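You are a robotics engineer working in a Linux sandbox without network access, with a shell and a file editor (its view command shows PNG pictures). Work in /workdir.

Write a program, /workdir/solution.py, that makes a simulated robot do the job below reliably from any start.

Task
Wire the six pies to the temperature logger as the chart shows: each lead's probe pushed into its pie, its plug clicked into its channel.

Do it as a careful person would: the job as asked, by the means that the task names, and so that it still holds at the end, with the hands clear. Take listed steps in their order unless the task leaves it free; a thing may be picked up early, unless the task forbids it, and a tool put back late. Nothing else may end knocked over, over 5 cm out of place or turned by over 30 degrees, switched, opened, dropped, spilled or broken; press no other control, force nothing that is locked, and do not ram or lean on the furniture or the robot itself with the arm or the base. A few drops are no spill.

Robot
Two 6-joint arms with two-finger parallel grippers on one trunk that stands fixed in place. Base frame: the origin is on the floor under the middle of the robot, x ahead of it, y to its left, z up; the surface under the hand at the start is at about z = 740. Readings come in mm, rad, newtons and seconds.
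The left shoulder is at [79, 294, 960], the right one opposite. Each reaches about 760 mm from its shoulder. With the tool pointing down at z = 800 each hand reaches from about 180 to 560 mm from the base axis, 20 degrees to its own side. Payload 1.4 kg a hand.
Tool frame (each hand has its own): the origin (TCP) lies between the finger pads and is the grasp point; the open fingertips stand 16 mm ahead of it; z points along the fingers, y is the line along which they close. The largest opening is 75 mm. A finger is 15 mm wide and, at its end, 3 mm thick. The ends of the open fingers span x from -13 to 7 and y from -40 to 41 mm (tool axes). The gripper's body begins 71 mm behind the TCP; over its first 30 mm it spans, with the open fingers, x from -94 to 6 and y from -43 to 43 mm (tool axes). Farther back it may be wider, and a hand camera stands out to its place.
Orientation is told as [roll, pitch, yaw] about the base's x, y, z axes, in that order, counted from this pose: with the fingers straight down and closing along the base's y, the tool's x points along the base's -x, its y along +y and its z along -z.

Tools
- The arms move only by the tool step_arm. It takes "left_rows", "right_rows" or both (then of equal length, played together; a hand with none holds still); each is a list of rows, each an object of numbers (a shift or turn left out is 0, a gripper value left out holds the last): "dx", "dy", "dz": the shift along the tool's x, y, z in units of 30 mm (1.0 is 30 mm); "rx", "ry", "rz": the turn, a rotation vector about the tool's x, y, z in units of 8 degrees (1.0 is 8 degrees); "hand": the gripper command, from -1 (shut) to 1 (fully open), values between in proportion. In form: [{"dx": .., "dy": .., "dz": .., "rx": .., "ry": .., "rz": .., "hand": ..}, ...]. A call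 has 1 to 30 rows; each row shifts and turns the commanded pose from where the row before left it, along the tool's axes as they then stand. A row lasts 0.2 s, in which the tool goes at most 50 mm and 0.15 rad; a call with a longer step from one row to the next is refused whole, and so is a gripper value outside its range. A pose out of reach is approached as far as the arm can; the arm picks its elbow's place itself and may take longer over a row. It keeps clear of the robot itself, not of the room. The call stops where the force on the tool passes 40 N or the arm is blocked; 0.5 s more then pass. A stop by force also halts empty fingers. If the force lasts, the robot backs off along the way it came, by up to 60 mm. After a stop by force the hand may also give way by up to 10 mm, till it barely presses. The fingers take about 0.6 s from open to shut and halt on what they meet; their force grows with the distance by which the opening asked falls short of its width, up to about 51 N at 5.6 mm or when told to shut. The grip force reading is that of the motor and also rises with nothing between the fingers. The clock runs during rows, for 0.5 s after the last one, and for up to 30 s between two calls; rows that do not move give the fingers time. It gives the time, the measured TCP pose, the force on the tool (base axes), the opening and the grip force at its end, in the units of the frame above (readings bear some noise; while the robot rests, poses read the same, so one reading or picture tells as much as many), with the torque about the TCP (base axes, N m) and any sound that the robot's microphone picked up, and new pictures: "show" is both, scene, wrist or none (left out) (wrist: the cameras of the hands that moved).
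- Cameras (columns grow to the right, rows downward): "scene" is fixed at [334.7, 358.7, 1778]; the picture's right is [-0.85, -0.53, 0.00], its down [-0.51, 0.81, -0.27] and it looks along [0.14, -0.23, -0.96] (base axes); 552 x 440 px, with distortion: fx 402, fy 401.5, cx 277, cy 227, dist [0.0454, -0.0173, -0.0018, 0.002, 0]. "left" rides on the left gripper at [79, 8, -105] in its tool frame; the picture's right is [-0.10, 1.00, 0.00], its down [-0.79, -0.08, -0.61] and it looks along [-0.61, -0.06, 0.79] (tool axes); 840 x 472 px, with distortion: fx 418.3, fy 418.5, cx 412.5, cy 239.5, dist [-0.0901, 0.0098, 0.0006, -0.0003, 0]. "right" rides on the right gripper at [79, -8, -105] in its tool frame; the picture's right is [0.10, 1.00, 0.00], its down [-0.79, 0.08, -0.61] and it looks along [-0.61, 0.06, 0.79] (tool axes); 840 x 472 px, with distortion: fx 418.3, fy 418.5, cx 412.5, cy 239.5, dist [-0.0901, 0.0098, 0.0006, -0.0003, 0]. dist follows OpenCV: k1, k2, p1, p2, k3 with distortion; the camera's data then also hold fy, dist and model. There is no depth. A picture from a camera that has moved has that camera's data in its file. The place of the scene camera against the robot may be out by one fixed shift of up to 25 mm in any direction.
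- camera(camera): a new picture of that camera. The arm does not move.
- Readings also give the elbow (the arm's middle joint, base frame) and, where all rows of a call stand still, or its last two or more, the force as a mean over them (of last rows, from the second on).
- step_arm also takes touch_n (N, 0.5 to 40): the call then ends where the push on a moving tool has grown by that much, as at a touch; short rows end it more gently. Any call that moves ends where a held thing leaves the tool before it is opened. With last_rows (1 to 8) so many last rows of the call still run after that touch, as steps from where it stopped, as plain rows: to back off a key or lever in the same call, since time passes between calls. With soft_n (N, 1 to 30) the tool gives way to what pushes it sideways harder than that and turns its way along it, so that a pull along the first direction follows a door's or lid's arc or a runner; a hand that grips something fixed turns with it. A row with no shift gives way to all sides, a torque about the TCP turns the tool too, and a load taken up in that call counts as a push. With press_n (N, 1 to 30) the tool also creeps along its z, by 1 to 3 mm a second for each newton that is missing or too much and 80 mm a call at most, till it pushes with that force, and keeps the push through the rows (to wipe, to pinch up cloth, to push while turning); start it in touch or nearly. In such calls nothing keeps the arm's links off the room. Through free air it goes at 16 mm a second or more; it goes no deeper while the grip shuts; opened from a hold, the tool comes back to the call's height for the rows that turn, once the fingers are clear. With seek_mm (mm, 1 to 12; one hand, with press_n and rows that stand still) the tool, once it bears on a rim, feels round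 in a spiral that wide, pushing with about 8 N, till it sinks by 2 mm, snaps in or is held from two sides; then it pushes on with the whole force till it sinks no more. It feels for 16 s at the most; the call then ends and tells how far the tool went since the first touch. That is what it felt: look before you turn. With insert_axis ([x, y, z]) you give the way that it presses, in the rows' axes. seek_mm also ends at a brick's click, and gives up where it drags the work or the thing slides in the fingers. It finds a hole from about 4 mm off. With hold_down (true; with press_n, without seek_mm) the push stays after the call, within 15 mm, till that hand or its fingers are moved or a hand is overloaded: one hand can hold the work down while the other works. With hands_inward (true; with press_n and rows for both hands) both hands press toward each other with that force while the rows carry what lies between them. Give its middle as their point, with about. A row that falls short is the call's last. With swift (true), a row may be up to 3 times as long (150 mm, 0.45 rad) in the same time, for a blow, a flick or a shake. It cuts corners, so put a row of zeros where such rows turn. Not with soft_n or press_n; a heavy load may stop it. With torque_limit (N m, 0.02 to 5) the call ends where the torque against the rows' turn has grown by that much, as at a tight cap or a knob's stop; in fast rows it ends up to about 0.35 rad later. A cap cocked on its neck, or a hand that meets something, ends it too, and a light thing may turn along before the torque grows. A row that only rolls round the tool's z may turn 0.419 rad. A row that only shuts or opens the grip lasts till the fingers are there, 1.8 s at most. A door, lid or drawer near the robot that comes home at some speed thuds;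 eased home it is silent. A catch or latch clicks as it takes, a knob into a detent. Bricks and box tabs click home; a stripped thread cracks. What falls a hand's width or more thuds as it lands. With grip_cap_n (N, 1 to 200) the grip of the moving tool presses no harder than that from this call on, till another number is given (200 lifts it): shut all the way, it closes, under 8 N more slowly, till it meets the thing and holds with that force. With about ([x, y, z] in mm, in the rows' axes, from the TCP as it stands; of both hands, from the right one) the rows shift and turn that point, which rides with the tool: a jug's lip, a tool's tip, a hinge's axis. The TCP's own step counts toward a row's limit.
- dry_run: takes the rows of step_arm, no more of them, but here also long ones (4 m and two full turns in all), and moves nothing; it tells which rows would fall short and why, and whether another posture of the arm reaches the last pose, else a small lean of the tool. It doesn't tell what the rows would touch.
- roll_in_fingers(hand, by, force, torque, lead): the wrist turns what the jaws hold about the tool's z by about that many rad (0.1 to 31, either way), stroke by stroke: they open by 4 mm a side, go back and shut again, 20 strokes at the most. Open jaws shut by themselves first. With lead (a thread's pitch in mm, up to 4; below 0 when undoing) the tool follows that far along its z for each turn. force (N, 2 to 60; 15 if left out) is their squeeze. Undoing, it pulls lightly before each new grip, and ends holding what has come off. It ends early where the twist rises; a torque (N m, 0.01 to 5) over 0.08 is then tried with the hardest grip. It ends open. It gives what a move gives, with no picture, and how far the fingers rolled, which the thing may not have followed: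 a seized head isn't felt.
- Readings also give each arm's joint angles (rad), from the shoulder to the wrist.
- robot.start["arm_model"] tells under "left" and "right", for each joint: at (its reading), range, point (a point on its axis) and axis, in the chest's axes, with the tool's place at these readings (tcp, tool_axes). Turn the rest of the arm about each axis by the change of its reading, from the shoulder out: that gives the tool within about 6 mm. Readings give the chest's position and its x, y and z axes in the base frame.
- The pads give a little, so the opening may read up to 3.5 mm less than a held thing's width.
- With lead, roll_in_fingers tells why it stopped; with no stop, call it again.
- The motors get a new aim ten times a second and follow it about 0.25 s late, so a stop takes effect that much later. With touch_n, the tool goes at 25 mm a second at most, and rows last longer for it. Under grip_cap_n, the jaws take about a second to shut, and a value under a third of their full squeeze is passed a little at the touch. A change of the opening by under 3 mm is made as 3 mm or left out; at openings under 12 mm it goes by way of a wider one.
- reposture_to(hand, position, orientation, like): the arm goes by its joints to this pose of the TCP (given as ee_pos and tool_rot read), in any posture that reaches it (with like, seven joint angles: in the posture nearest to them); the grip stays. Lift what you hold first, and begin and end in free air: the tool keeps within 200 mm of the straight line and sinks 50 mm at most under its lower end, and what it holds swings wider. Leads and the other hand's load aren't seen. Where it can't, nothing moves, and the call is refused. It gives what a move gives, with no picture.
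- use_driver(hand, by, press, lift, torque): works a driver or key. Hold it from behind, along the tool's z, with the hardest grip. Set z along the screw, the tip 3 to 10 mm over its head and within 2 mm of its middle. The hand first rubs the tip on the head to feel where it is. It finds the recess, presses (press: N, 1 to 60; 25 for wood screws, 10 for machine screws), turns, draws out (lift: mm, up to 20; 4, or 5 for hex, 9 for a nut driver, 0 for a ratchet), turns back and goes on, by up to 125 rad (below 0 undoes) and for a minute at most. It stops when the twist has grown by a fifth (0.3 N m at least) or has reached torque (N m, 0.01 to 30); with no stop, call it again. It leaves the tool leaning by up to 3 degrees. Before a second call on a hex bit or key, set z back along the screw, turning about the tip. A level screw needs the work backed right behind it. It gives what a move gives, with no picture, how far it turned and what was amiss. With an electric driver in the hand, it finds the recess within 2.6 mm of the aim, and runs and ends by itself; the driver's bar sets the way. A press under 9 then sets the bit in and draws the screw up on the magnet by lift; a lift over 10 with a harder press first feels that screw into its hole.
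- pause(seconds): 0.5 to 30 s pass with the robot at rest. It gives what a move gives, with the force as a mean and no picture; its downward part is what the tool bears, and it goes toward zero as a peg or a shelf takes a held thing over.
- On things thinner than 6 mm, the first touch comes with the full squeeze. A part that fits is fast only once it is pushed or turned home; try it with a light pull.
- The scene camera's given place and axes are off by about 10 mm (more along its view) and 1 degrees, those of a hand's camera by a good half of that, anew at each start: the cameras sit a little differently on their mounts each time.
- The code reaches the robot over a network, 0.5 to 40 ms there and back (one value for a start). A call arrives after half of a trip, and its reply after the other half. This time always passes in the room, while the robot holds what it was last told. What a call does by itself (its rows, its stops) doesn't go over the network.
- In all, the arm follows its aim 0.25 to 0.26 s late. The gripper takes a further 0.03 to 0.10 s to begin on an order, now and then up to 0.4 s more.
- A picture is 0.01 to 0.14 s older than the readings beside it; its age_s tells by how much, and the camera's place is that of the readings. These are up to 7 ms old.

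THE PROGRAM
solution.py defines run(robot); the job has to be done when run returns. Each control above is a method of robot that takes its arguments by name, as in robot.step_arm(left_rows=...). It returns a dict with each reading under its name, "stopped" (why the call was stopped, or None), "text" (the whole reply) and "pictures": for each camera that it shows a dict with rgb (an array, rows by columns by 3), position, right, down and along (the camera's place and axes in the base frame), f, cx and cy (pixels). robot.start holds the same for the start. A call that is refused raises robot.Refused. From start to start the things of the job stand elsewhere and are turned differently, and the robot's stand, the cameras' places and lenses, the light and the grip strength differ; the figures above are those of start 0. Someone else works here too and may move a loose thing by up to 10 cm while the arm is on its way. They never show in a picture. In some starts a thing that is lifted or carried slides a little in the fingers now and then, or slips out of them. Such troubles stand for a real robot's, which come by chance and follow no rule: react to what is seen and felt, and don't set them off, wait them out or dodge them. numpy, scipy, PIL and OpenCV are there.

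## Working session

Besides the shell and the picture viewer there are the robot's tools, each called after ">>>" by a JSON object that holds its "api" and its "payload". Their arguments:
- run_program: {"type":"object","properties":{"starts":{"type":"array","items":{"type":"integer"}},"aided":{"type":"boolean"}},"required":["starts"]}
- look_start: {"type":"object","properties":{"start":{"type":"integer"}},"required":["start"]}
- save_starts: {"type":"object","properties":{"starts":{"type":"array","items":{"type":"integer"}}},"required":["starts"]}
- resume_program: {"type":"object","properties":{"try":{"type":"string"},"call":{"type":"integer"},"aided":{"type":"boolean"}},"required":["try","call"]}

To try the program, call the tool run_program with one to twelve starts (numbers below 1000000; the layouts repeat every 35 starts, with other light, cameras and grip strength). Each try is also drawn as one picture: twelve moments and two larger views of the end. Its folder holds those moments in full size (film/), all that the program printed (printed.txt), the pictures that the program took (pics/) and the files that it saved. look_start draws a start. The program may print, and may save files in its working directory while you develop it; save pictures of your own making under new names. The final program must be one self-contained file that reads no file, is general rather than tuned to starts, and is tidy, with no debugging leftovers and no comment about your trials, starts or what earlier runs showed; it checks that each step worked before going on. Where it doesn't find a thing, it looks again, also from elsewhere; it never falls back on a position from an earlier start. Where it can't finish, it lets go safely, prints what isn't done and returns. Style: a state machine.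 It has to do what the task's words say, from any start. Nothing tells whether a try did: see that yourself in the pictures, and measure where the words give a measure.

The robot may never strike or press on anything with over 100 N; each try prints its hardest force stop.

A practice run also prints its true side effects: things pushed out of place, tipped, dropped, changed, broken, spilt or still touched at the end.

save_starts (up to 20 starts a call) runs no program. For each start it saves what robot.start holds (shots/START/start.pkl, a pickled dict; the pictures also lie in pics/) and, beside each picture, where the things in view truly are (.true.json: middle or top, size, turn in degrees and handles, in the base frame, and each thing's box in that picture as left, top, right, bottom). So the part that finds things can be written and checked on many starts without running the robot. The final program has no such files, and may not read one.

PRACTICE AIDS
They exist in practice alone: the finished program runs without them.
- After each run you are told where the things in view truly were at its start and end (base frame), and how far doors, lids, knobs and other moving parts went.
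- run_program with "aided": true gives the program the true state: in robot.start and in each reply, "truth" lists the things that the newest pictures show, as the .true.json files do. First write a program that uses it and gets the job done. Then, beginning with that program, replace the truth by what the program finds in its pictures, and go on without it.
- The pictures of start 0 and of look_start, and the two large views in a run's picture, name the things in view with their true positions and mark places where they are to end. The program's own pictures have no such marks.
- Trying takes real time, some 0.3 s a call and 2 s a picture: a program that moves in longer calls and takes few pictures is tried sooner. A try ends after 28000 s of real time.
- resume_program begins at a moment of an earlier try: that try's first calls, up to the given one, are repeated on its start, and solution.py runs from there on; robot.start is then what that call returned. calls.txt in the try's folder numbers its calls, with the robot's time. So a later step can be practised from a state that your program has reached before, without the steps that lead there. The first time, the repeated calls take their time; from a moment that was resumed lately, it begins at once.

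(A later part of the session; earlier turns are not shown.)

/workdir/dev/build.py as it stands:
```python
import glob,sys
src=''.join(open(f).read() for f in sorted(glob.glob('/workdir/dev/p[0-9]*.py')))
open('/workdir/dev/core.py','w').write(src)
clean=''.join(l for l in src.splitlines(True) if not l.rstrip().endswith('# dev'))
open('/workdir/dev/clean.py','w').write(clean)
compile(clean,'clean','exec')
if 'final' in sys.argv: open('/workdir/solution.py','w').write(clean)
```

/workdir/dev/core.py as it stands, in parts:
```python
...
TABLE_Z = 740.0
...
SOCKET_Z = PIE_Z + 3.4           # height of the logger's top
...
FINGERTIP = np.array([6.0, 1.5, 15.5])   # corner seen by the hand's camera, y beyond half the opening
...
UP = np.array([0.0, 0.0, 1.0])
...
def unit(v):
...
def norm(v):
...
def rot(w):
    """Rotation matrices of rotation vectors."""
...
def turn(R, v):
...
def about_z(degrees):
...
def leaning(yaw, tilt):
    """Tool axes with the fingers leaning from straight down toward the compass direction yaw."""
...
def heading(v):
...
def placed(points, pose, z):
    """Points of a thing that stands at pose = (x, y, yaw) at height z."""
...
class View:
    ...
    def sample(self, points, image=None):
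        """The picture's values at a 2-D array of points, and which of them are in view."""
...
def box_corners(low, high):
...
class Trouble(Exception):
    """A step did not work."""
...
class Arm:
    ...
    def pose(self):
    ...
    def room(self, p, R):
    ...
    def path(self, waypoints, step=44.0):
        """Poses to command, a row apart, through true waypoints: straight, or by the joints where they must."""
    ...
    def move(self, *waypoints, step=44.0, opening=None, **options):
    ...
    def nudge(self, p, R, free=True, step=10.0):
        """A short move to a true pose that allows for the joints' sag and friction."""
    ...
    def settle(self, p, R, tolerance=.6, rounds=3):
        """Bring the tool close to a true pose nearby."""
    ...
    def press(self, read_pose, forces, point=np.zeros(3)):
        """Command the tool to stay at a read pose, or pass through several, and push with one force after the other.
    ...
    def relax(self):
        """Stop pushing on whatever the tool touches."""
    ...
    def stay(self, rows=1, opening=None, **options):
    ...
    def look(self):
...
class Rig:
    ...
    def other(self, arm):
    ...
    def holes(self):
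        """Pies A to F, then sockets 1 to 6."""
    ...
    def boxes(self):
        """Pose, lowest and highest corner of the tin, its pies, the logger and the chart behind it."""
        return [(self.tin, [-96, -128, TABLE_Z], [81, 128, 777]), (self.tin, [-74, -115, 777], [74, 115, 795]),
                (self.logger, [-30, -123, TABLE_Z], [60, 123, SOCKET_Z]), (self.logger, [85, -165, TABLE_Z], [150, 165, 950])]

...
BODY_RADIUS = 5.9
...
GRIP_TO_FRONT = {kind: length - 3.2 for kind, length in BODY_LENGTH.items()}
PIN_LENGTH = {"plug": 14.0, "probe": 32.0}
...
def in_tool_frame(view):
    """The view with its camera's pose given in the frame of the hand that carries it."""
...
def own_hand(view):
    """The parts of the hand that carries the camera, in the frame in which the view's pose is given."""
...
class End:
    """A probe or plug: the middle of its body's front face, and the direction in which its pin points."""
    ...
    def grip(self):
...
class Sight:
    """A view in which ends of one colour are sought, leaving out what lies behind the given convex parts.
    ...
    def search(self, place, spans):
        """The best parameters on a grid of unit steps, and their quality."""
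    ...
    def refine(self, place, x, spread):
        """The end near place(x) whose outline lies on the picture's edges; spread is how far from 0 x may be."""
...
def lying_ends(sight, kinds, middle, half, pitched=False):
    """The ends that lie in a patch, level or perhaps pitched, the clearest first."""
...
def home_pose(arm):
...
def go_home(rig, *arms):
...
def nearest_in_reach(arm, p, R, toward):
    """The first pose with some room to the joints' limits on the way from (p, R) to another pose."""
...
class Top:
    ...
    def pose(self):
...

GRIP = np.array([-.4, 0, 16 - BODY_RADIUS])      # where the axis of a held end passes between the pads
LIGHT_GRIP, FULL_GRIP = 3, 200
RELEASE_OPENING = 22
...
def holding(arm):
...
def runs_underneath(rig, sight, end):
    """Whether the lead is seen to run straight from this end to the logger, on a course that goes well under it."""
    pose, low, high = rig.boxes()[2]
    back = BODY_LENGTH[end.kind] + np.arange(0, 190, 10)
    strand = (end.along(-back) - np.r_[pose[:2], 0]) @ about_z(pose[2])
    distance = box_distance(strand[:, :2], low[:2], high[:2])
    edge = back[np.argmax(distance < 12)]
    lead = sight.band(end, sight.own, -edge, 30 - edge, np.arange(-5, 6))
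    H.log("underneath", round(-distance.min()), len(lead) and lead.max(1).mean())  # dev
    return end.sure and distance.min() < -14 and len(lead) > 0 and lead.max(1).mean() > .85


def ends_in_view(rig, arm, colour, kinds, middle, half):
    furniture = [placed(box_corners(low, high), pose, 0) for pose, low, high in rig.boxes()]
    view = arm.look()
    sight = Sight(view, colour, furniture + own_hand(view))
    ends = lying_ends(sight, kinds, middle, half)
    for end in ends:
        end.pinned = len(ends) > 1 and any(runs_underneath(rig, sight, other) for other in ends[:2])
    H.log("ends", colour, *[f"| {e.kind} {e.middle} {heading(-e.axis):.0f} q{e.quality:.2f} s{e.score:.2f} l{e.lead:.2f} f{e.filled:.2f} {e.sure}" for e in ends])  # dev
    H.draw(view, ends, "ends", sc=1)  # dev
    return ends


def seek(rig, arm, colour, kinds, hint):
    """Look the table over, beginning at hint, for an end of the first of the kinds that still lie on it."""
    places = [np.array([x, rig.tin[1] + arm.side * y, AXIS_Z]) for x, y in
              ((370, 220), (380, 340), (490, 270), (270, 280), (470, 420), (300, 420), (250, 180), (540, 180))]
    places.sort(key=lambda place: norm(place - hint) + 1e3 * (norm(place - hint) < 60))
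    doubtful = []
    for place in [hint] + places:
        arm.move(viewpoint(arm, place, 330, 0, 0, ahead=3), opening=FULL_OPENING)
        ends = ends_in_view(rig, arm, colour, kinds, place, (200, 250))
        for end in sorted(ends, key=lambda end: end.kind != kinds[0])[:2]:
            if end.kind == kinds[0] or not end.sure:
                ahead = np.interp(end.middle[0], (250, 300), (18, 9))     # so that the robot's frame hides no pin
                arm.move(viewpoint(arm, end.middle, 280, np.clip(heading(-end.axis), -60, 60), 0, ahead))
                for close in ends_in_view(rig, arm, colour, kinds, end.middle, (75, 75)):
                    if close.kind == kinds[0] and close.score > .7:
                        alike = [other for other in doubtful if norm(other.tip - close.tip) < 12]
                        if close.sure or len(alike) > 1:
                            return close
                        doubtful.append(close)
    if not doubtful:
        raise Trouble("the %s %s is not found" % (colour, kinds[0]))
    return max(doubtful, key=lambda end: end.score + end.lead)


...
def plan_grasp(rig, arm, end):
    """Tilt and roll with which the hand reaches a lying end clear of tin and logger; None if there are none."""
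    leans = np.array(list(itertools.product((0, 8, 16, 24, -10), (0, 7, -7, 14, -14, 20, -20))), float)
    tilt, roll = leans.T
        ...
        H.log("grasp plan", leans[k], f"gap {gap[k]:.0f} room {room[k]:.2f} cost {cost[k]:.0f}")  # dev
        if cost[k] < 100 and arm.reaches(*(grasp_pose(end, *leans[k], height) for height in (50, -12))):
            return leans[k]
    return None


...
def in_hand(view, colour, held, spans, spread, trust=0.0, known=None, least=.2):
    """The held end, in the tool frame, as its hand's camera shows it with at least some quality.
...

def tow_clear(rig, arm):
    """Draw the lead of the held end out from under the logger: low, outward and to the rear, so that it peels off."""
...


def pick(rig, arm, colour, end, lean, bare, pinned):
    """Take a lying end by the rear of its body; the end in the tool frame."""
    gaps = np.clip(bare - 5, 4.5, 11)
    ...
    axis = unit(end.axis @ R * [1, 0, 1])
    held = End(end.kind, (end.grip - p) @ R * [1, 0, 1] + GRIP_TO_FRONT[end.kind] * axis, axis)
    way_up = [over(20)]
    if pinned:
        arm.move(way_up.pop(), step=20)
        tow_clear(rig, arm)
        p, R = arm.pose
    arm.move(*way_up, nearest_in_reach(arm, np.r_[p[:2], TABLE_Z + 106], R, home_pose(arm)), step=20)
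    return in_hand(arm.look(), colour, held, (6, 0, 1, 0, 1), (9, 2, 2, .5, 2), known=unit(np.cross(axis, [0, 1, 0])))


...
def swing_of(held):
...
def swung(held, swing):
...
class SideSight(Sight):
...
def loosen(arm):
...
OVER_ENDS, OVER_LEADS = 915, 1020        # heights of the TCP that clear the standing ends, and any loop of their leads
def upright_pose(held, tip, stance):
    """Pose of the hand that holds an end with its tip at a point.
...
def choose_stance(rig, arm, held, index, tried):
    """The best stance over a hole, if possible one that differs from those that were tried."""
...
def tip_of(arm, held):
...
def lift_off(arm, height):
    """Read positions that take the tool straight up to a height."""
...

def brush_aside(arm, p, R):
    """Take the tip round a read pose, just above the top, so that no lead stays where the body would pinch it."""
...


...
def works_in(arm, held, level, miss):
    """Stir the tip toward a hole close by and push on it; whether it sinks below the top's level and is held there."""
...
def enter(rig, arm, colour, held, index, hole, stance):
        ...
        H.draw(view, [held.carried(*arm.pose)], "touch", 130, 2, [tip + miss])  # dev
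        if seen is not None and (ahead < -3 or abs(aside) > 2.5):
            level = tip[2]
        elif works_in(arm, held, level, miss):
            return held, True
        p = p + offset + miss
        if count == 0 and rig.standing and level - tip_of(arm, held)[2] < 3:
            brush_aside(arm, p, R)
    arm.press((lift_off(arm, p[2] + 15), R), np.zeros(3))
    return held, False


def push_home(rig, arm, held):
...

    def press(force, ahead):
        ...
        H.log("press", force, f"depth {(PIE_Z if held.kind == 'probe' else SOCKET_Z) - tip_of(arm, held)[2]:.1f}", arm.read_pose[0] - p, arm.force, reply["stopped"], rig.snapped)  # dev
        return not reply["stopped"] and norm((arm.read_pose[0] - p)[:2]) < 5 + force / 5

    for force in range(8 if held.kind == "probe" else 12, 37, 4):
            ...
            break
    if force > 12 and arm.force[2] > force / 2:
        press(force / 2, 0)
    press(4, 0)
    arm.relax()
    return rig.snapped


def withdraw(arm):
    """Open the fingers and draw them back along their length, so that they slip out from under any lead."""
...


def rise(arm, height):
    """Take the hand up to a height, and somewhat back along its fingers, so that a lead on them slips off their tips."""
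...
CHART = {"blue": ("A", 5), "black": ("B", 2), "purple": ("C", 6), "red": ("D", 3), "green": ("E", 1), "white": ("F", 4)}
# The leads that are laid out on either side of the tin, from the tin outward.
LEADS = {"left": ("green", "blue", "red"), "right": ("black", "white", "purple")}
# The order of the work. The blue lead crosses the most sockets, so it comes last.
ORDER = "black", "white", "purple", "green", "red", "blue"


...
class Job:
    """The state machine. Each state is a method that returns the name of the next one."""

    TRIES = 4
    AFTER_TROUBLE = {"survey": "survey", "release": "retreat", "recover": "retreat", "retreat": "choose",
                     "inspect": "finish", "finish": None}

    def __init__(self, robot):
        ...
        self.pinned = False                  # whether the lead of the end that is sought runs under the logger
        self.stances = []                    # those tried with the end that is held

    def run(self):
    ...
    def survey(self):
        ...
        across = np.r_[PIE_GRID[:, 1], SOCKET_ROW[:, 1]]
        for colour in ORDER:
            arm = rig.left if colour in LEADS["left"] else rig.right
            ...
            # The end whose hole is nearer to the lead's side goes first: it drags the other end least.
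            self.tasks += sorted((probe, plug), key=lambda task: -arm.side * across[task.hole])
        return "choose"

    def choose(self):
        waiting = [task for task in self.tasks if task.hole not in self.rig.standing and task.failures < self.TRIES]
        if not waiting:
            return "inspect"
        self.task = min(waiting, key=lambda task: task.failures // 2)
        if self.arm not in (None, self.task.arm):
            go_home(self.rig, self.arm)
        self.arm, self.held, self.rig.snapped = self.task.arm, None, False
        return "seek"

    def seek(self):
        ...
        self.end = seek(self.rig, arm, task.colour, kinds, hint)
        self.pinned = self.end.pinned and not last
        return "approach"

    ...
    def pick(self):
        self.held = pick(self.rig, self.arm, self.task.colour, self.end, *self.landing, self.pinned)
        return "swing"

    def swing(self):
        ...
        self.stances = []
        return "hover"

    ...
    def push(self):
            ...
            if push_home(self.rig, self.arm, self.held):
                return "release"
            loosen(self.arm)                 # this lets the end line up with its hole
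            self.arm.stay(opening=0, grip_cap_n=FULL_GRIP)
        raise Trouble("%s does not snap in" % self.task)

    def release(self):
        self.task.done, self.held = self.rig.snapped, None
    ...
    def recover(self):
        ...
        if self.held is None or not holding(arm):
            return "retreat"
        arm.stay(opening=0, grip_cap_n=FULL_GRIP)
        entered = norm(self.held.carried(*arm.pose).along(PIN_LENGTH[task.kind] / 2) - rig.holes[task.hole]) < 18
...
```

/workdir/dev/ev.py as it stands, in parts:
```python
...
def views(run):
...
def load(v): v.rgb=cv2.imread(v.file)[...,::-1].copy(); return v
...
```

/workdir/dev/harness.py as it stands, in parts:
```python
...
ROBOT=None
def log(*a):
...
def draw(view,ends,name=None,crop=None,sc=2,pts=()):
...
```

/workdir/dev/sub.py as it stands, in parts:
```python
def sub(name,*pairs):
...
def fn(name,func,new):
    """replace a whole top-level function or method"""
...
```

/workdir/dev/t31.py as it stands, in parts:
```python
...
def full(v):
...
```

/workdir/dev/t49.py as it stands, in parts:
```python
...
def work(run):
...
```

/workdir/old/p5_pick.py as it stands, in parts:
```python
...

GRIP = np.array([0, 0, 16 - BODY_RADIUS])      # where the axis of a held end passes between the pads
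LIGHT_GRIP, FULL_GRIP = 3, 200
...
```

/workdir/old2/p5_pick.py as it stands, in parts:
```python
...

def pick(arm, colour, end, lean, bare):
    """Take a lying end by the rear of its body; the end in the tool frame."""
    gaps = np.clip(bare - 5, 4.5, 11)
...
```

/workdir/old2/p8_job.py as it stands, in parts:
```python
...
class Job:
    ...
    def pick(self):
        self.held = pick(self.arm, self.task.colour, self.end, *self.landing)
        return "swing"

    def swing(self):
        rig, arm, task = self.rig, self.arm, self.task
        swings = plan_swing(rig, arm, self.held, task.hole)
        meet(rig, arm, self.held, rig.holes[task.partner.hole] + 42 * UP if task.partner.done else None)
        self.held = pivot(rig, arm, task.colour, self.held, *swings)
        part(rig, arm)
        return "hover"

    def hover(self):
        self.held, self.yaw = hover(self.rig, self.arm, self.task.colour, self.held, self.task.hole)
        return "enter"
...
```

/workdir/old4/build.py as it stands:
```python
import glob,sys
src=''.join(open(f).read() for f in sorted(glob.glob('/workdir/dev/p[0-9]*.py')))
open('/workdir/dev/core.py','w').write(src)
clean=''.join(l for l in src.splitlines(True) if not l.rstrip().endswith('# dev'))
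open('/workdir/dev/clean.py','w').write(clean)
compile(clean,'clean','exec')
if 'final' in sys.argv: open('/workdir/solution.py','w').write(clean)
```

View /workdir/tmp/m.png

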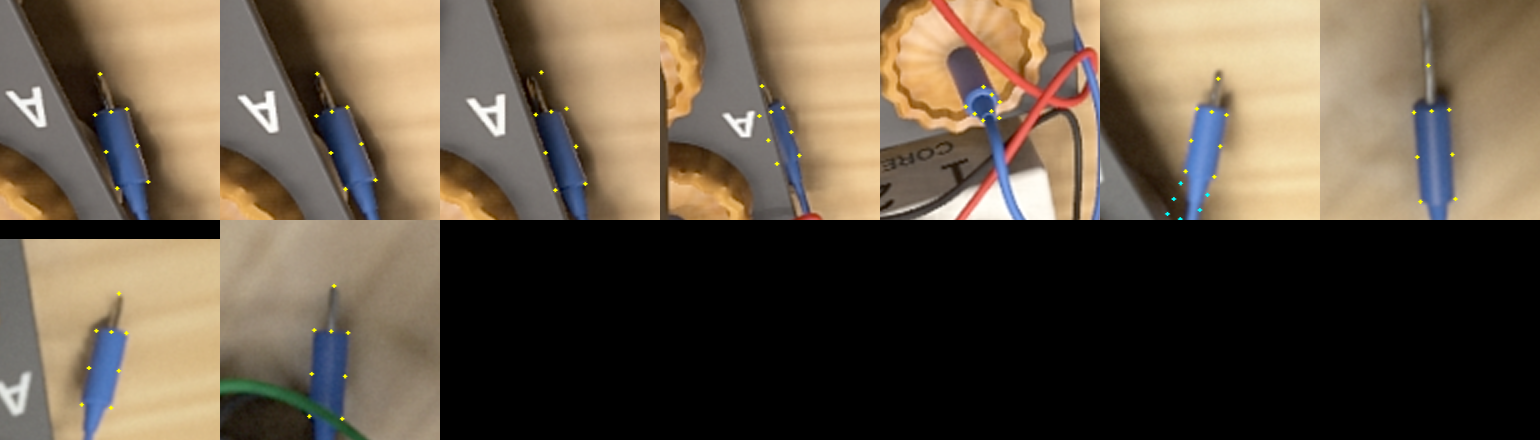

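```bash
cd /workdir; cat > tmp/e2.py <<'E'
import sys; sys.path.insert(0,'/workdir/dev')
from sub import *
sub('p2','''        """Pose, lowest and highest corner of the tin, its pies, the logger and the chart behind it."""
        return [(self.tin, [-96, -128, TABLE_Z], [81, 128, 777]), (self.tin, [-74, -115, 777], [74, 115, 795]),''',
'''        """Pose, lowest and highest corner of the tin's plate, its cups and pies, the logger and the chart behind it."""
        return [(self.tin, [-96, -128, 765], [81, 128, 777]), (self.tin, [-74, -115, TABLE_Z], [74, 115, 795]),''')
sub('p5','GRIP = np.array([-.4, 0, 16 - BODY_RADIUS])      #','GRIP = np.array([0, 0, 16 - BODY_RADIUS])        #',
'distance.min() < -14 and len(lead) > 0 and lead.max(1).mean() > .85','distance.min() < -8 and len(lead) > 0 and lead.max(1).mean() > .7',
'(0, 7, -7, 14, -14, 20, -20))','np.r_[0, 7:36:7, -7:-36:-7])')
fn('p5','ends_in_view','''
def ends_in_view(rig, arm, colour, kinds, middle, half, thorough):
    """The ends in a patch; if thorough, also those that hang in a lead or lie hard by the tin or the logger."""
    margin = np.array([20, 20, 0]) * thorough
    furniture = [placed(box_corners(low + margin, high - margin), pose, 0) for pose, low, high in rig.boxes()]
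    standing = [box_corners(hole - 12, hole + [12, 12, 55]) for hole in rig.holes[list(rig.standing)]]
    view = arm.look()
    sight = Sight(view, colour, furniture + standing + own_hand(view))
    ends = lying_ends(sight, kinds, middle, half, thorough)
    pinned = len(ends) > 1 and any(runs_underneath(rig, sight, end) for end in ends[:2])
    for end in ends:
        end.pinned = pinned
    H.log("ends", colour, *[f"| {e.kind} {e.middle} {heading(-e.axis):.0f} q{e.quality:.2f} s{e.score:.2f} l{e.lead:.2f} f{e.filled:.2f} {e.sure}" for e in ends])  # dev
    H.draw(view, ends, "ends", sc=1)  # dev
    return ends
''')
sub('p5','''    for place in [hint] + places:
''','''    for count, place in enumerate([hint] + places[:2] + [hint] + places):
''','place, (200, 250))','place, (200, 250), count > 2)','end.middle, (75, 75)):','end.middle, (75, 75), count > 2):')
fn('p5','tow_clear','''
def hold_logger(rig, arm):
    """Press shut fingers on the logger's top, near the end on this arm's side."""
    spot = placed(np.array([18, 92 * arm.side, 0]), rig.logger, SOCKET_Z)
    R = leaning(heading(spot - arm.base), np.array([35, 45, 25, 55]))
    tip = FINGERTIP * [1, 0, 1]
    R = R[np.argmax(arm.room(spot - turn(R, tip), R) > .08)]
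    p = spot - R @ tip
    arm.move(nearest_in_reach(arm, p + 70 * UP, R, home_pose(arm)), (p + 16 * UP, R), step=25, opening=0)
    arm.nudge(p - 4 * UP, R, free=False)
    for force in (6, 12, 18):
        arm.press(arm.read_pose, [-force * UP] * 2, tip)


def tow_clear(rig, arm):
    """Peel the lead of the held end out from under the logger, which the other hand holds down."""
    helper, R = rig.other(arm), leaning(-45 * arm.side, 20)
    try:
        hold_logger(rig, helper)
        for out in range(270, 500, 25):
            p = placed(np.array([min(out - 330, 0), out * arm.side, 0]), rig.logger, TABLE_Z + 42)
            arm.move(nearest_in_reach(arm, p, R, (p - [150, 0, 0], R)), step=12, contact=True)
            H.log("tow", out, arm.pose[0] - p, arm.force, helper.force, helper.pose[0])  # dev
            if norm(arm.force) > 25 or not holding(arm):
                raise Trouble("the lead does not come out from under the logger")
            if norm(arm.pose[0][:2] - rig.logger[:2]) > 380:
                break
    finally:
        H.draw(helper.look(), [], "tow", sc=1)  # dev
        arm.relax()
        helper.relax()
        rise(helper, OVER_ENDS)
        go_home(rig, helper)
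''')
sub('p5','def pick(rig, arm, colour, end, lean, bare, pinned):\n    """Take a lying end by the rear of its body; the end in the tool frame."""',
'def pick(arm, colour, end, lean, bare):\n    """Take a lying end by the rear of its body, just off the table; the end in the tool frame."""',
'''    held = End(end.kind, (end.grip - p) @ R * [1, 0, 1] + GRIP_TO_FRONT[end.kind] * axis, axis)
    way_up = [over(20)]
    if pinned:
        arm.move(way_up.pop(), step=20)
        tow_clear(rig, arm)
        p, R = arm.pose
    arm.move(*way_up, nearest_in_reach(arm, np.r_[p[:2], TABLE_Z + 106], R, home_pose(arm)), step=20)
    return in_hand(arm.look(), colour, held, (6, 0, 1, 0, 1), (9, 2, 2, .5, 2), known=unit(np.cross(axis, [0, 1, 0])))
''','''    if arm.move(over(20), step=20, contact=True)["stopped"]:
        arm.move(over(20), step=20)
    return End(end.kind, (end.grip - p) @ R * [1, 0, 1] + GRIP_TO_FRONT[end.kind] * axis, axis)


def lift(arm, colour, held):
    """Raise the held end; the end in the tool frame, as the hand's camera then shows it."""
    p, R = arm.pose
    arm.move(nearest_in_reach(arm, np.r_[p[:2], TABLE_Z + 106], R, home_pose(arm)), step=20)
    return in_hand(arm.look(), colour, held, (6, 0, 1, 0, 1), (9, 2, 2, .5, 2), known=unit(np.cross(held.axis, [0, 1, 0])))
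''')
# ---- entering
fn('p7','brush_aside','''
def lead_beside(view, colour, held):
    """Whether a coloured lead shows so close to the tip of the held end that its body might pinch it."""
    view = in_tool_frame(view)
    spokes = rot(np.multiply.outer(np.radians(np.arange(0, 360, 30)), held.axis))[..., 1]
    rings = held.tip - 4 * held.axis + np.multiply.outer([4, 5.5, 7], spokes)
    return view.sample(rings, Sight(view, colour).neutral)[0].mean() < .96


def brush_aside(arm, p, R):
    """Take the tip round a read pose, just above the top, so that no lead stays where the body would pinch it."""
    radii = np.r_[5, 8, np.full(9, 12), 6]
    circle = radii[:, None] * about_z(heading(arm.read_pose[0] - p) + 45 * np.arange(len(radii)))[..., 0]
    arm.press((np.vstack([lift_off(arm, p[2]), p + circle]), R), np.zeros(3))
''')
sub('p7','''        if seen is not None and (ahead < -3 or abs(aside) > 2.5):
            level = tip[2]
        elif works_in(arm, held, level, miss):
            return held, True
        p = p + offset + miss
        if count == 0 and rig.standing and level - tip_of(arm, held)[2] < 3:
            brush_aside(arm, p, R)
''','''        crowded = count < 2 and lead_beside(view, colour, held)
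        if seen is not None and (ahead < -3 or abs(aside) > 2.5):
            level = tip[2]
        elif not crowded and works_in(arm, held, level, miss):
            return held, True
        p, depth = p + offset + miss, level - tip_of(arm, held)[2]
        if crowded or count == 0 and rig.standing and depth < 3:
            H.log("brush", crowded, f"{depth:.1f}")  # dev
            brush_aside(arm, np.r_[p[:2], arm.read_pose[0][2] + max(depth + 1, 2)], R)
''',
'''        return not reply["stopped"] and norm((arm.read_pose[0] - p)[:2]) < 5 + force / 5
''','''        return holding(arm) and not reply["stopped"] and norm((arm.read_pose[0] - p)[:2]) < 5 + force / 5
''',
'''    if force > 12 and arm.force[2] > force / 2:
        press(force / 2, 0)
    press(4, 0)
    arm.relax()
''','''    if holding(arm):
        if force > 12 and arm.force[2] > force / 2:
            press(force / 2, 0)
        press(4, 0)
    arm.relax()
''',
'''def withdraw(arm):''','''def take_again(rig, arm, colour, held, index):
    """Grip an end that stands part of the way in its hole; the end in the tool frame."""
    held = swung(End(held.kind, GRIP + GRIP_TO_FRONT[held.kind] * UP, UP), swing_of(held))
    stance, tip = choose_stance(rig, arm, held, index, []), rig.holes[index] - 9 * UP
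    for back in (110, 45, 22, 8, 0):
        p, R = upright_pose(held, tip, stance)
        if back > 40:
            arm.move(nearest_in_reach(arm, p - back * R[:, 2], R, (p, R)), step=22, opening=RELEASE_OPENING + 4)
        else:
            arm.settle(p - back * R[:, 2], R, tolerance=1.2, rounds=2)
        if 0 < back < 100:
            view, front = arm.look(), tip + PIN_LENGTH[held.kind] * UP
            sight = Sight(view, colour, own_hand(view))
            place = lambda x: End(held.kind, front + x @ [UP, R[:, 1]], np.tile(-UP, (len(x), 1)))
            found = sight.refine(place, sight.search(place, (4 + back // 3, 3 + back // 6))[0], np.full(2, 20.0))
            H.log("standing", back, found.tip - tip, f"q{found.quality:.2f}")  # dev
            H.draw(view, [found], "standing", 100)  # dev
            if found.quality < .35:
                raise Trouble("the %s %s does not stand in its hole" % (colour, held.kind))
            tip = found.tip
    arm.stay(opening=0, grip_cap_n=FULL_GRIP)
    return in_hand(arm.look(), colour, held, (6, 3, 1, 0, 1), (4, 2.5, 2, .7, 2), trust=.5)


def withdraw(arm):''')
# ---- job
sub('p8','''# The order of the work. The blue lead crosses the most sockets, so it comes last.
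ORDER = "black", "white", "purple", "green", "red", "blue"
''','',
'''# The leads that are laid out on either side of the tin, from the tin outward.
LEADS = {"left": ("green", "blue", "red"), "right": ("black", "white", "purple")}''',
'''# The leads that are laid out on either side, from the tin outward. In this order none is drawn across another's ends.
LEADS = {"right": ("black", "white", "purple"), "left": ("green", "blue", "red")}''',
'for colour in ORDER:','for colour in LEADS["right"] + LEADS["left"]:',
'''{"survey": "survey", "release": "retreat", "recover": "retreat", "retreat": "choose",
                     "inspect": "finish", "finish": None}''','''{"survey": "survey", "plan": "choose", "regrip": "retreat", "release": "retreat", "recover": "retreat",
                     "retreat": "choose", "inspect": "finish", "finish": None}''',
'''across[task.hole])
        return "choose"
''','''across[task.hole])
        return "plan"

    def plan(self):
        """If the logger stands on the first left lead, that goes first of all, while a hand can hold the logger down."""
        self.task = next(task for task in self.tasks if task.arm is self.rig.left)
        self.arm = self.task.arm
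        self.seek()
        if self.pinned:
            self.tasks.sort(key=lambda task: task.colour != self.task.colour)
        return "choose"
''',
'self.arm, self.held, self.rig.snapped = self.task.arm, None, False','self.arm, self.held, self.stances, self.rig.snapped = self.task.arm, None, [], False',
'self.end.pinned and not last','self.end.pinned and not self.rig.standing',
'''        self.held = pick(self.rig, self.arm, self.task.colour, self.end, *self.landing, self.pinned)
        return "swing"
''','''        self.held = pick(self.arm, self.task.colour, self.end, *self.landing)
        return "tow" if self.pinned else "lift"

    def tow(self):
        tow_clear(self.rig, self.arm)
        return "lift"

    def lift(self):
        self.held = lift(self.arm, self.task.colour, self.held)
        if self.held.grip[0] < -5 - 2 * self.task.failures:
            raise Trouble("%s sits too near the edge of the pads" % self.task)
        return "swing"
''',
'''        self.stances = []
        return "hover"''','''        return "hover"''',
'''                return "release"
            loosen(self.arm) ''','''                return "release"
            if not holding(self.arm):
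                raise Trouble("%s has left the fingers" % self.task)
            loosen(self.arm) ''',
'''    def release(self):''','''    def regrip(self):
        task = self.task
        withdraw(self.arm)
        self.held = take_again(self.rig, self.arm, task.colour, self.held, task.hole)
        return "push"

    def release(self):''',
'''            return "retreat"
        arm.stay(opening=0''','''            return "regrip" if self.stances and task.failures < self.TRIES else "retreat"
        arm.stay(opening=0''')
E
python3 tmp/e2.py; python3 dev/build.py; cat > dev/t58.py <<'E'
import sys,re; sys.path.insert(0,'dev')
from ev import *
H.log=lambda *a:print(*a)
for run,n,ck in (('032_start133',930,'928_blue_plug_seek'),('032_start137',1133,'1131_blue_probe_seek')):
    job=pickle.load(open(f'runs/{run}/ck/{ck}.pkl','rb')); rig,arm=job.rig,job.rig.left
    v=load({v.n:v for v in views(run)}[n]); arm.look=lambda:v; H.draw=lambda *a,**k:0
    e=ends_in_view(rig,arm,'blue',('plug',),(380,rig.tin[1]+250),(200,250),True)[0]
    print((e.grip-np.r_[rig.tin[:2],0])@about_z(rig.tin[2]))
    arm.reaches=lambda *a:True
    print(plan_grasp(rig,arm,e))
E
python3 dev/t58.py
```

```text
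ends blue | plug [339.5 216.  751.4] 11 q0.81 s0.99 l0.61 f1.00 True
[ 36.6 128.2 755.2]
grasp plan [ 0. 14.] gap -6 room 0.43 cost 70
[ 0. 14.]
underneath 44 0.35119912
underneath -29 0.9961225
ends blue | plug [375.3 185.9 748.3] -26 q0.84 s1.32 l0.90 f1.00 True | plug [369.5 329.4 748.4] -44 q0.69 s0.77 l0.30 f0.99 True | plug [401.5 168.6 750.5] 138 q0.45 s0.50 l0.06 f0.57 False
[ 22.  143.7 750.2]
grasp plan [24.  7.] gap -2 room 0.46 cost 51
[24.  7.]
```

```bash
cd /workdir; cat > tmp/e3.py <<'E'
import sys; sys.path.insert(0,'/workdir/dev')
from sub import *
sub('p2','''        """Pose, lowest and highest corner of the tin's plate, its cups and pies, the logger and the chart behind it."""
        return [(self.tin, [-96, -128, 765], [81, 128, 777]), (self.tin, [-74, -115, TABLE_Z], [74, 115, 795]),''',
'''        """Pose, lowest and highest corner of the tin, its pies, the logger and the chart behind it."""
        return [(self.tin, [-96, -128, TABLE_Z], [81, 128, 777]), (self.tin, [-74, -115, 777], [74, 115, 795]),''')
sub('p5','np.r_[0, 7:36:7, -7:-36:-7]','range(-28, 29, 7)','if cost[k] < 100 and','if cost[k] < 115 and')
E
python3 tmp/e3.py; python3 dev/build.py; python3 dev/t58.py | grep plan; sed -n '/^class Job/,$p' dev/p8_job.py | head -150; grep -B3 -A3 "passed its limit" runs/032_start124/trace.txt runs/032_start111/trace.txt | cut -c1-260 | head -40
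```

```text
class Job:
    """The state machine. Each state is a method that returns the name of the next one."""

    TRIES = 4
    AFTER_TROUBLE = {"survey": "survey", "plan": "choose", "regrip": "retreat", "release": "retreat", "recover": "retreat",
                     "retreat": "choose", "inspect": "finish", "finish": None}

    def __init__(self, robot):
        self.rig = Rig(robot)
        self.tasks = []
        self.state = "survey"
        self.surveys = 0
        self.task = self.arm = self.end = self.held = self.landing = self.hole = None
        self.pinned = False                  # whether the lead of the end that is sought runs under the logger
        self.stances = []                    # those tried with the end that is held

    def run(self):
        while self.state:
            H.state(self)  # dev
            try:
                self.state = getattr(self, self.state)()
            except (Trouble, self.rig.robot.Refused) as trouble:
                print("%s: %s" % (self.state, trouble))
                H.log("TROUBLE", trouble)  # dev
                self.state = self.AFTER_TROUBLE.get(self.state, "recover")

    def survey(self):
        rig, self.surveys = self.rig, self.surveys + 1
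        if self.surveys > 2:
            return "finish"
        survey(rig)
        across = np.r_[PIE_GRID[:, 1], SOCKET_ROW[:, 1]]
        for colour in LEADS["right"] + LEADS["left"]:
            arm = rig.left if colour in LEADS["left"] else rig.right
            probe, plug = Task(arm, colour, "probe"), Task(arm, colour, "plug")
            probe.partner, plug.partner = plug, probe
            # The end whose hole is nearer to the lead's side goes first: it drags the other end least.
            self.tasks += sorted((probe, plug), key=lambda task: -arm.side * across[task.hole])
        return "plan"

    def plan(self):
        """If the logger stands on the first left lead, that goes first of all, while a hand can hold the logger down."""
        self.task = next(task for task in self.tasks if task.arm is self.rig.left)
        self.arm = self.task.arm
        self.seek()
        if self.pinned:
            self.tasks.sort(key=lambda task: task.colour != self.task.colour)
        return "choose"

    def choose(self):
        waiting = [task for task in self.tasks if task.hole not in self.rig.standing and task.failures < self.TRIES]
        if not waiting:
            return "inspect"
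        self.task = min(waiting, key=lambda task: task.failures // 2)
        if self.arm not in (None, self.task.arm):
            go_home(self.rig, self.arm)
        self.arm, self.held, self.stances, self.rig.snapped = self.task.arm, None, [], False
        return "seek"

    def seek(self):
        task, arm = self.task, self.arm
        last = task.partner.hole in self.rig.standing
        out = min(230 + 75 * LEADS[arm.name].index(task.colour), 280 if last else 400)
        hint = np.array([380, self.rig.tin[1] + arm.side * out, AXIS_Z])
        kinds = (task.kind,) if last else (task.kind, task.partner.kind)
        self.end = seek(self.rig, arm, task.colour, kinds, hint)
        self.pinned = self.end.pinned and not self.rig.standing
        return "approach"

    def approach(self):
        self.end, *self.landing = approach(self.rig, self.arm, self.task.colour, self.end)
        return "pick"

    def pick(self):
        self.held = pick(self.arm, self.task.colour, self.end, *self.landing)
        return "tow" if self.pinned else "lift"

    def tow(self):
        tow_clear(self.rig, self.arm)
        return "lift"

    def lift(self):
        self.held = lift(self.arm, self.task.colour, self.held)
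        if self.held.grip[0] < -5 - 2 * self.task.failures:
            raise Trouble("%s sits too near the edge of the pads" % self.task)
        return "swing"

    def swing(self):
        rig, arm, task = self.rig, self.arm, self.task
        swings = plan_swing(rig, arm, self.held, task.hole)
        tether = rig.holes[task.partner.hole] + 42 * UP if task.partner.hole in rig.standing else None
        meet(rig, arm, self.held, tether)
        self.held = pivot(rig, arm, task.colour, self.held, *swings)
        part(rig, arm)
        self.held = in_hand(arm.look(), task.colour, self.held, (6, 3, 1, 0, 1), (4, 2.5, 2, .7, 2), trust=.5)
        return "hover"

    def hover(self):
        self.hole, stance = hover(self.rig, self.arm, self.held, self.task.hole, self.stances)
        self.stances.append(stance)
        return "enter"

    def enter(self):
        task, self.rig.snapped = self.task, False
        self.held, entered = enter(self.rig, self.arm, task.colour, self.held, task.hole, self.hole, self.stances[-1])
        if not entered and len(self.stances) == 3:
            raise Trouble("%s does not find its hole" % task)
        return "push" if entered else "hover"

    def push(self):
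        for _ in range(3):
            if push_home(self.rig, self.arm, self.held):
                return "release"
            if not holding(self.arm):
                raise Trouble("%s has left the fingers" % self.task)
            loosen(self.arm)                 # this lets the end line up with its hole
            self.arm.stay(opening=0, grip_cap_n=FULL_GRIP)
        raise Trouble("%s does not snap in" % self.task)

    def regrip(self):
        task = self.task
        withdraw(self.arm)
        self.held = take_again(self.rig, self.arm, task.colour, self.held, task.hole)
        return "push"

    def release(self):
        self.task.done, self.held = self.rig.snapped, None
        self.rig.standing.add(self.task.hole)
        withdraw(self.arm)
        rise(self.arm, OVER_LEADS)
        H.draw(self.arm.look(), [], "left", sc=1)  # dev
        return "choose"

    def recover(self):
        """Lay down what the hand holds, or leave it where it is if it is fast in its hole."""
        rig, arm, task = self.rig, self.arm, self.task
        task.failures += 1
        H.draw(arm.look(), [], "trouble", sc=1)  # dev
        arm.relax()
        if abs(rig.other(arm).pose[0][1] - home_pose(rig.other(arm))[0][1]) > 40:
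            part(rig, arm)
        if self.held is None or not holding(arm):
            return "regrip" if self.stances and task.failures < self.TRIES else "retreat"
        arm.stay(opening=0, grip_cap_n=FULL_GRIP)
        entered = norm(self.held.carried(*arm.pose).along(PIN_LENGTH[task.kind] / 2) - rig.holes[task.hole]) < 18
        if entered and (rig.snapped or not draw_out(arm)):
            arm.relax()
            return "release"
        rise(arm, OVER_ENDS)
        set_down(rig, arm, self.held, self.end.grip)
runs/032_start124/trace.txt-508 467.0 step_arm {'left_rows': 2} [380.7, 171.2, 756.8] F[-1.4, 1.2, 4.9] w21.6 g0.0
runs/032_start124/trace.txt-509 467.0 camera {'camera': 'left'}
runs/032_start124/trace.txt-510 468.1 step_arm {'left_rows': 1, 'grip_cap_n': 200} [381.6, 171.6, 756.7] F[-1.0, 0.1, 1.8] w10.4 g57.8
runs/032_start124/trace.txt:511 468.9 step_arm {'left_rows': 2} [382.1, 173.0, 757.5] F[-0.7, -0.3, 0.7] w10.4 g58.2 stops so far: 1, the hardest at 40 N stopped in row 2 (left hand): the force on the tool passed its limit at 40 N (the readings are from after 
runs/032_start124/trace.txt-512 468.9 camera {'camera': 'left'}
runs/032_start124/trace.txt-513 469.9 step_arm {'left_rows': 2} [382.9, 173.7, 757.2] F[-0.1, -0.1, 0.1] w10.4 g57.3 stops so far: 1, the hardest at 40 N
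runs/032_start124/trace.txt-514 470.8 step_arm {'left_rows': 2} [383.3, 174.7, 757.3] F[-0.7, 0.5, 0.7] w10.4 g58.1 stops so far: 1, the hardest at 40 N
--
runs/032_start111/trace.txt-1046 923.7 step_arm {'left_rows': 2} [482.4, 255.0, 778.0] F[-6.0, 1.7, 7.6] w14.0 g0.1 stops so far: 1
runs/032_start111/trace.txt-1047 924.6 step_arm {'left_rows': 2} [482.4, 254.5, 778.0] F[-3.5, 2.8, 11.2] w14.0 g0.1 stops so far: 1
runs/032_start111/trace.txt-1048 924.6 camera {'camera': 'left'}
runs/032_start111/trace.txt:1049 925.6 step_arm {'left_rows': 1, 'grip_cap_n': 200} [479.9, 255.6, 774.5] F[0.3, 0.7, 0.4] w0.0 g0.0 stops so far: 2, the hardest at 40 N stopped in row 1 (left hand): the force on the tool passed its limit at 40 N (the readings
runs/032_start111/trace.txt-1050 925.6 camera {'camera': 'left'}
runs/032_start111/trace.txt-1051 926.6 step_arm {'left_rows': 2} [481.7, 252.5, 773.2] F[-0.2, 3.1, 7.9] w0.0 g0.0 stops so far: 2, the hardest at 40 N
runs/032_start111/trace.txt-1052 927.5 step_arm {'left_rows': 2} [481.6, 252.7, 773.2] F[-6.7, 4.2, 8.7] w0.0 g0.0 stops so far: 2, the hardest at 40 NTraceback (most recent call last):
  File "/workdir/dev/t58.py", line 7, in <module>
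    e=ends_in_view(rig,arm,'blue',('plug',),(380,rig.tin[1]+250),(200,250),True)[0]
      ~~~~~~~~~~~~~~~~~~~~~~~~~~~~~~~~~~~~~~~~~~~~~~~~~~~~~~~~~~~~~~~~~~~~~~~~~~^^^
IndexError: list index out of range
```

```bash
cd /workdir; cat > tmp/e3.py <<'E'
import sys; sys.path.insert(0,'/workdir/dev')
from sub import *
sub('p5','''    margin = np.array([20, 20, 0]) * thorough
    furniture = [placed(box_corners(low + margin, high - margin), pose, 0) for pose, low, high in rig.boxes()]
''','''    furniture = [placed(box_corners(low, high), pose, 0) for pose, low, high in rig.boxes()]
    if thorough:
        tops = [corners[1::2] for corners in furniture[:3]]
        furniture[:3] = [.85 * top + .15 * top.mean(0) for top in tops]
''')
E
python3 tmp/e3.py; python3 dev/build.py; python3 dev/t58.py | cut -c1-150
cat > solution.py <<'E'
import sys,os; sys.path.insert(0,'/workdir/dev')
import core
from core import *
import harness as H
K=int(os.getcwd().split('start')[-1])
PINNED=K%35 in(19,31,14,0)
H.STOP=lambda job: job.state=='choose' and (sum(t.failures for t in job.tasks)>=3 or len(job.rig.standing)>=2 or H.ROBOT.t>330)
if K%35 in(14,0):
    _plan=Job.plan
    def plan(self):
        r=_plan(self); H.log('pinned',self.pinned); self.tasks.sort(key=lambda t:t.colour!='green'); return r
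    Job.plan=plan
if not PINNED:
    _push=Job.push
    def push(self):
        if not self.task.failures:
            self.arm.relax(); self.arm.stay(2,opening=22); raise Trouble('test')
        return _push(self)
    Job.push=push
    if K%2:
        _plan=Job.plan
        def plan(self):
            r=_plan(self); H.log('pinned',self.pinned); self.tasks.sort(key=lambda t:t.colour!='green'); return r
        Job.plan=plan
E
```

```text
ends blue | plug [339.5 216.  751.4] 11 q0.81 s0.99 l0.61 f1.00 True
[ 36.6 128.2 755.2]
grasp plan [ 0. 14.] gap -13 room 0.43 cost 104
[ 0. 14.]
underneath 44 0.30437258
underneath -29 0.9961225
ends blue | plug [375.3 185.9 748.3] -26 q0.84 s1.32 l0.90 f1.00 True | plug [369.5 329.4 748.4] -44 q0.69 s0.77 l0.30 f0.99 True | plug [401.5 168.6 
[ 22.  143.7 750.2]
grasp plan [24. 28.] gap -1 room 0.58 cost 67
[24. 28.]
```

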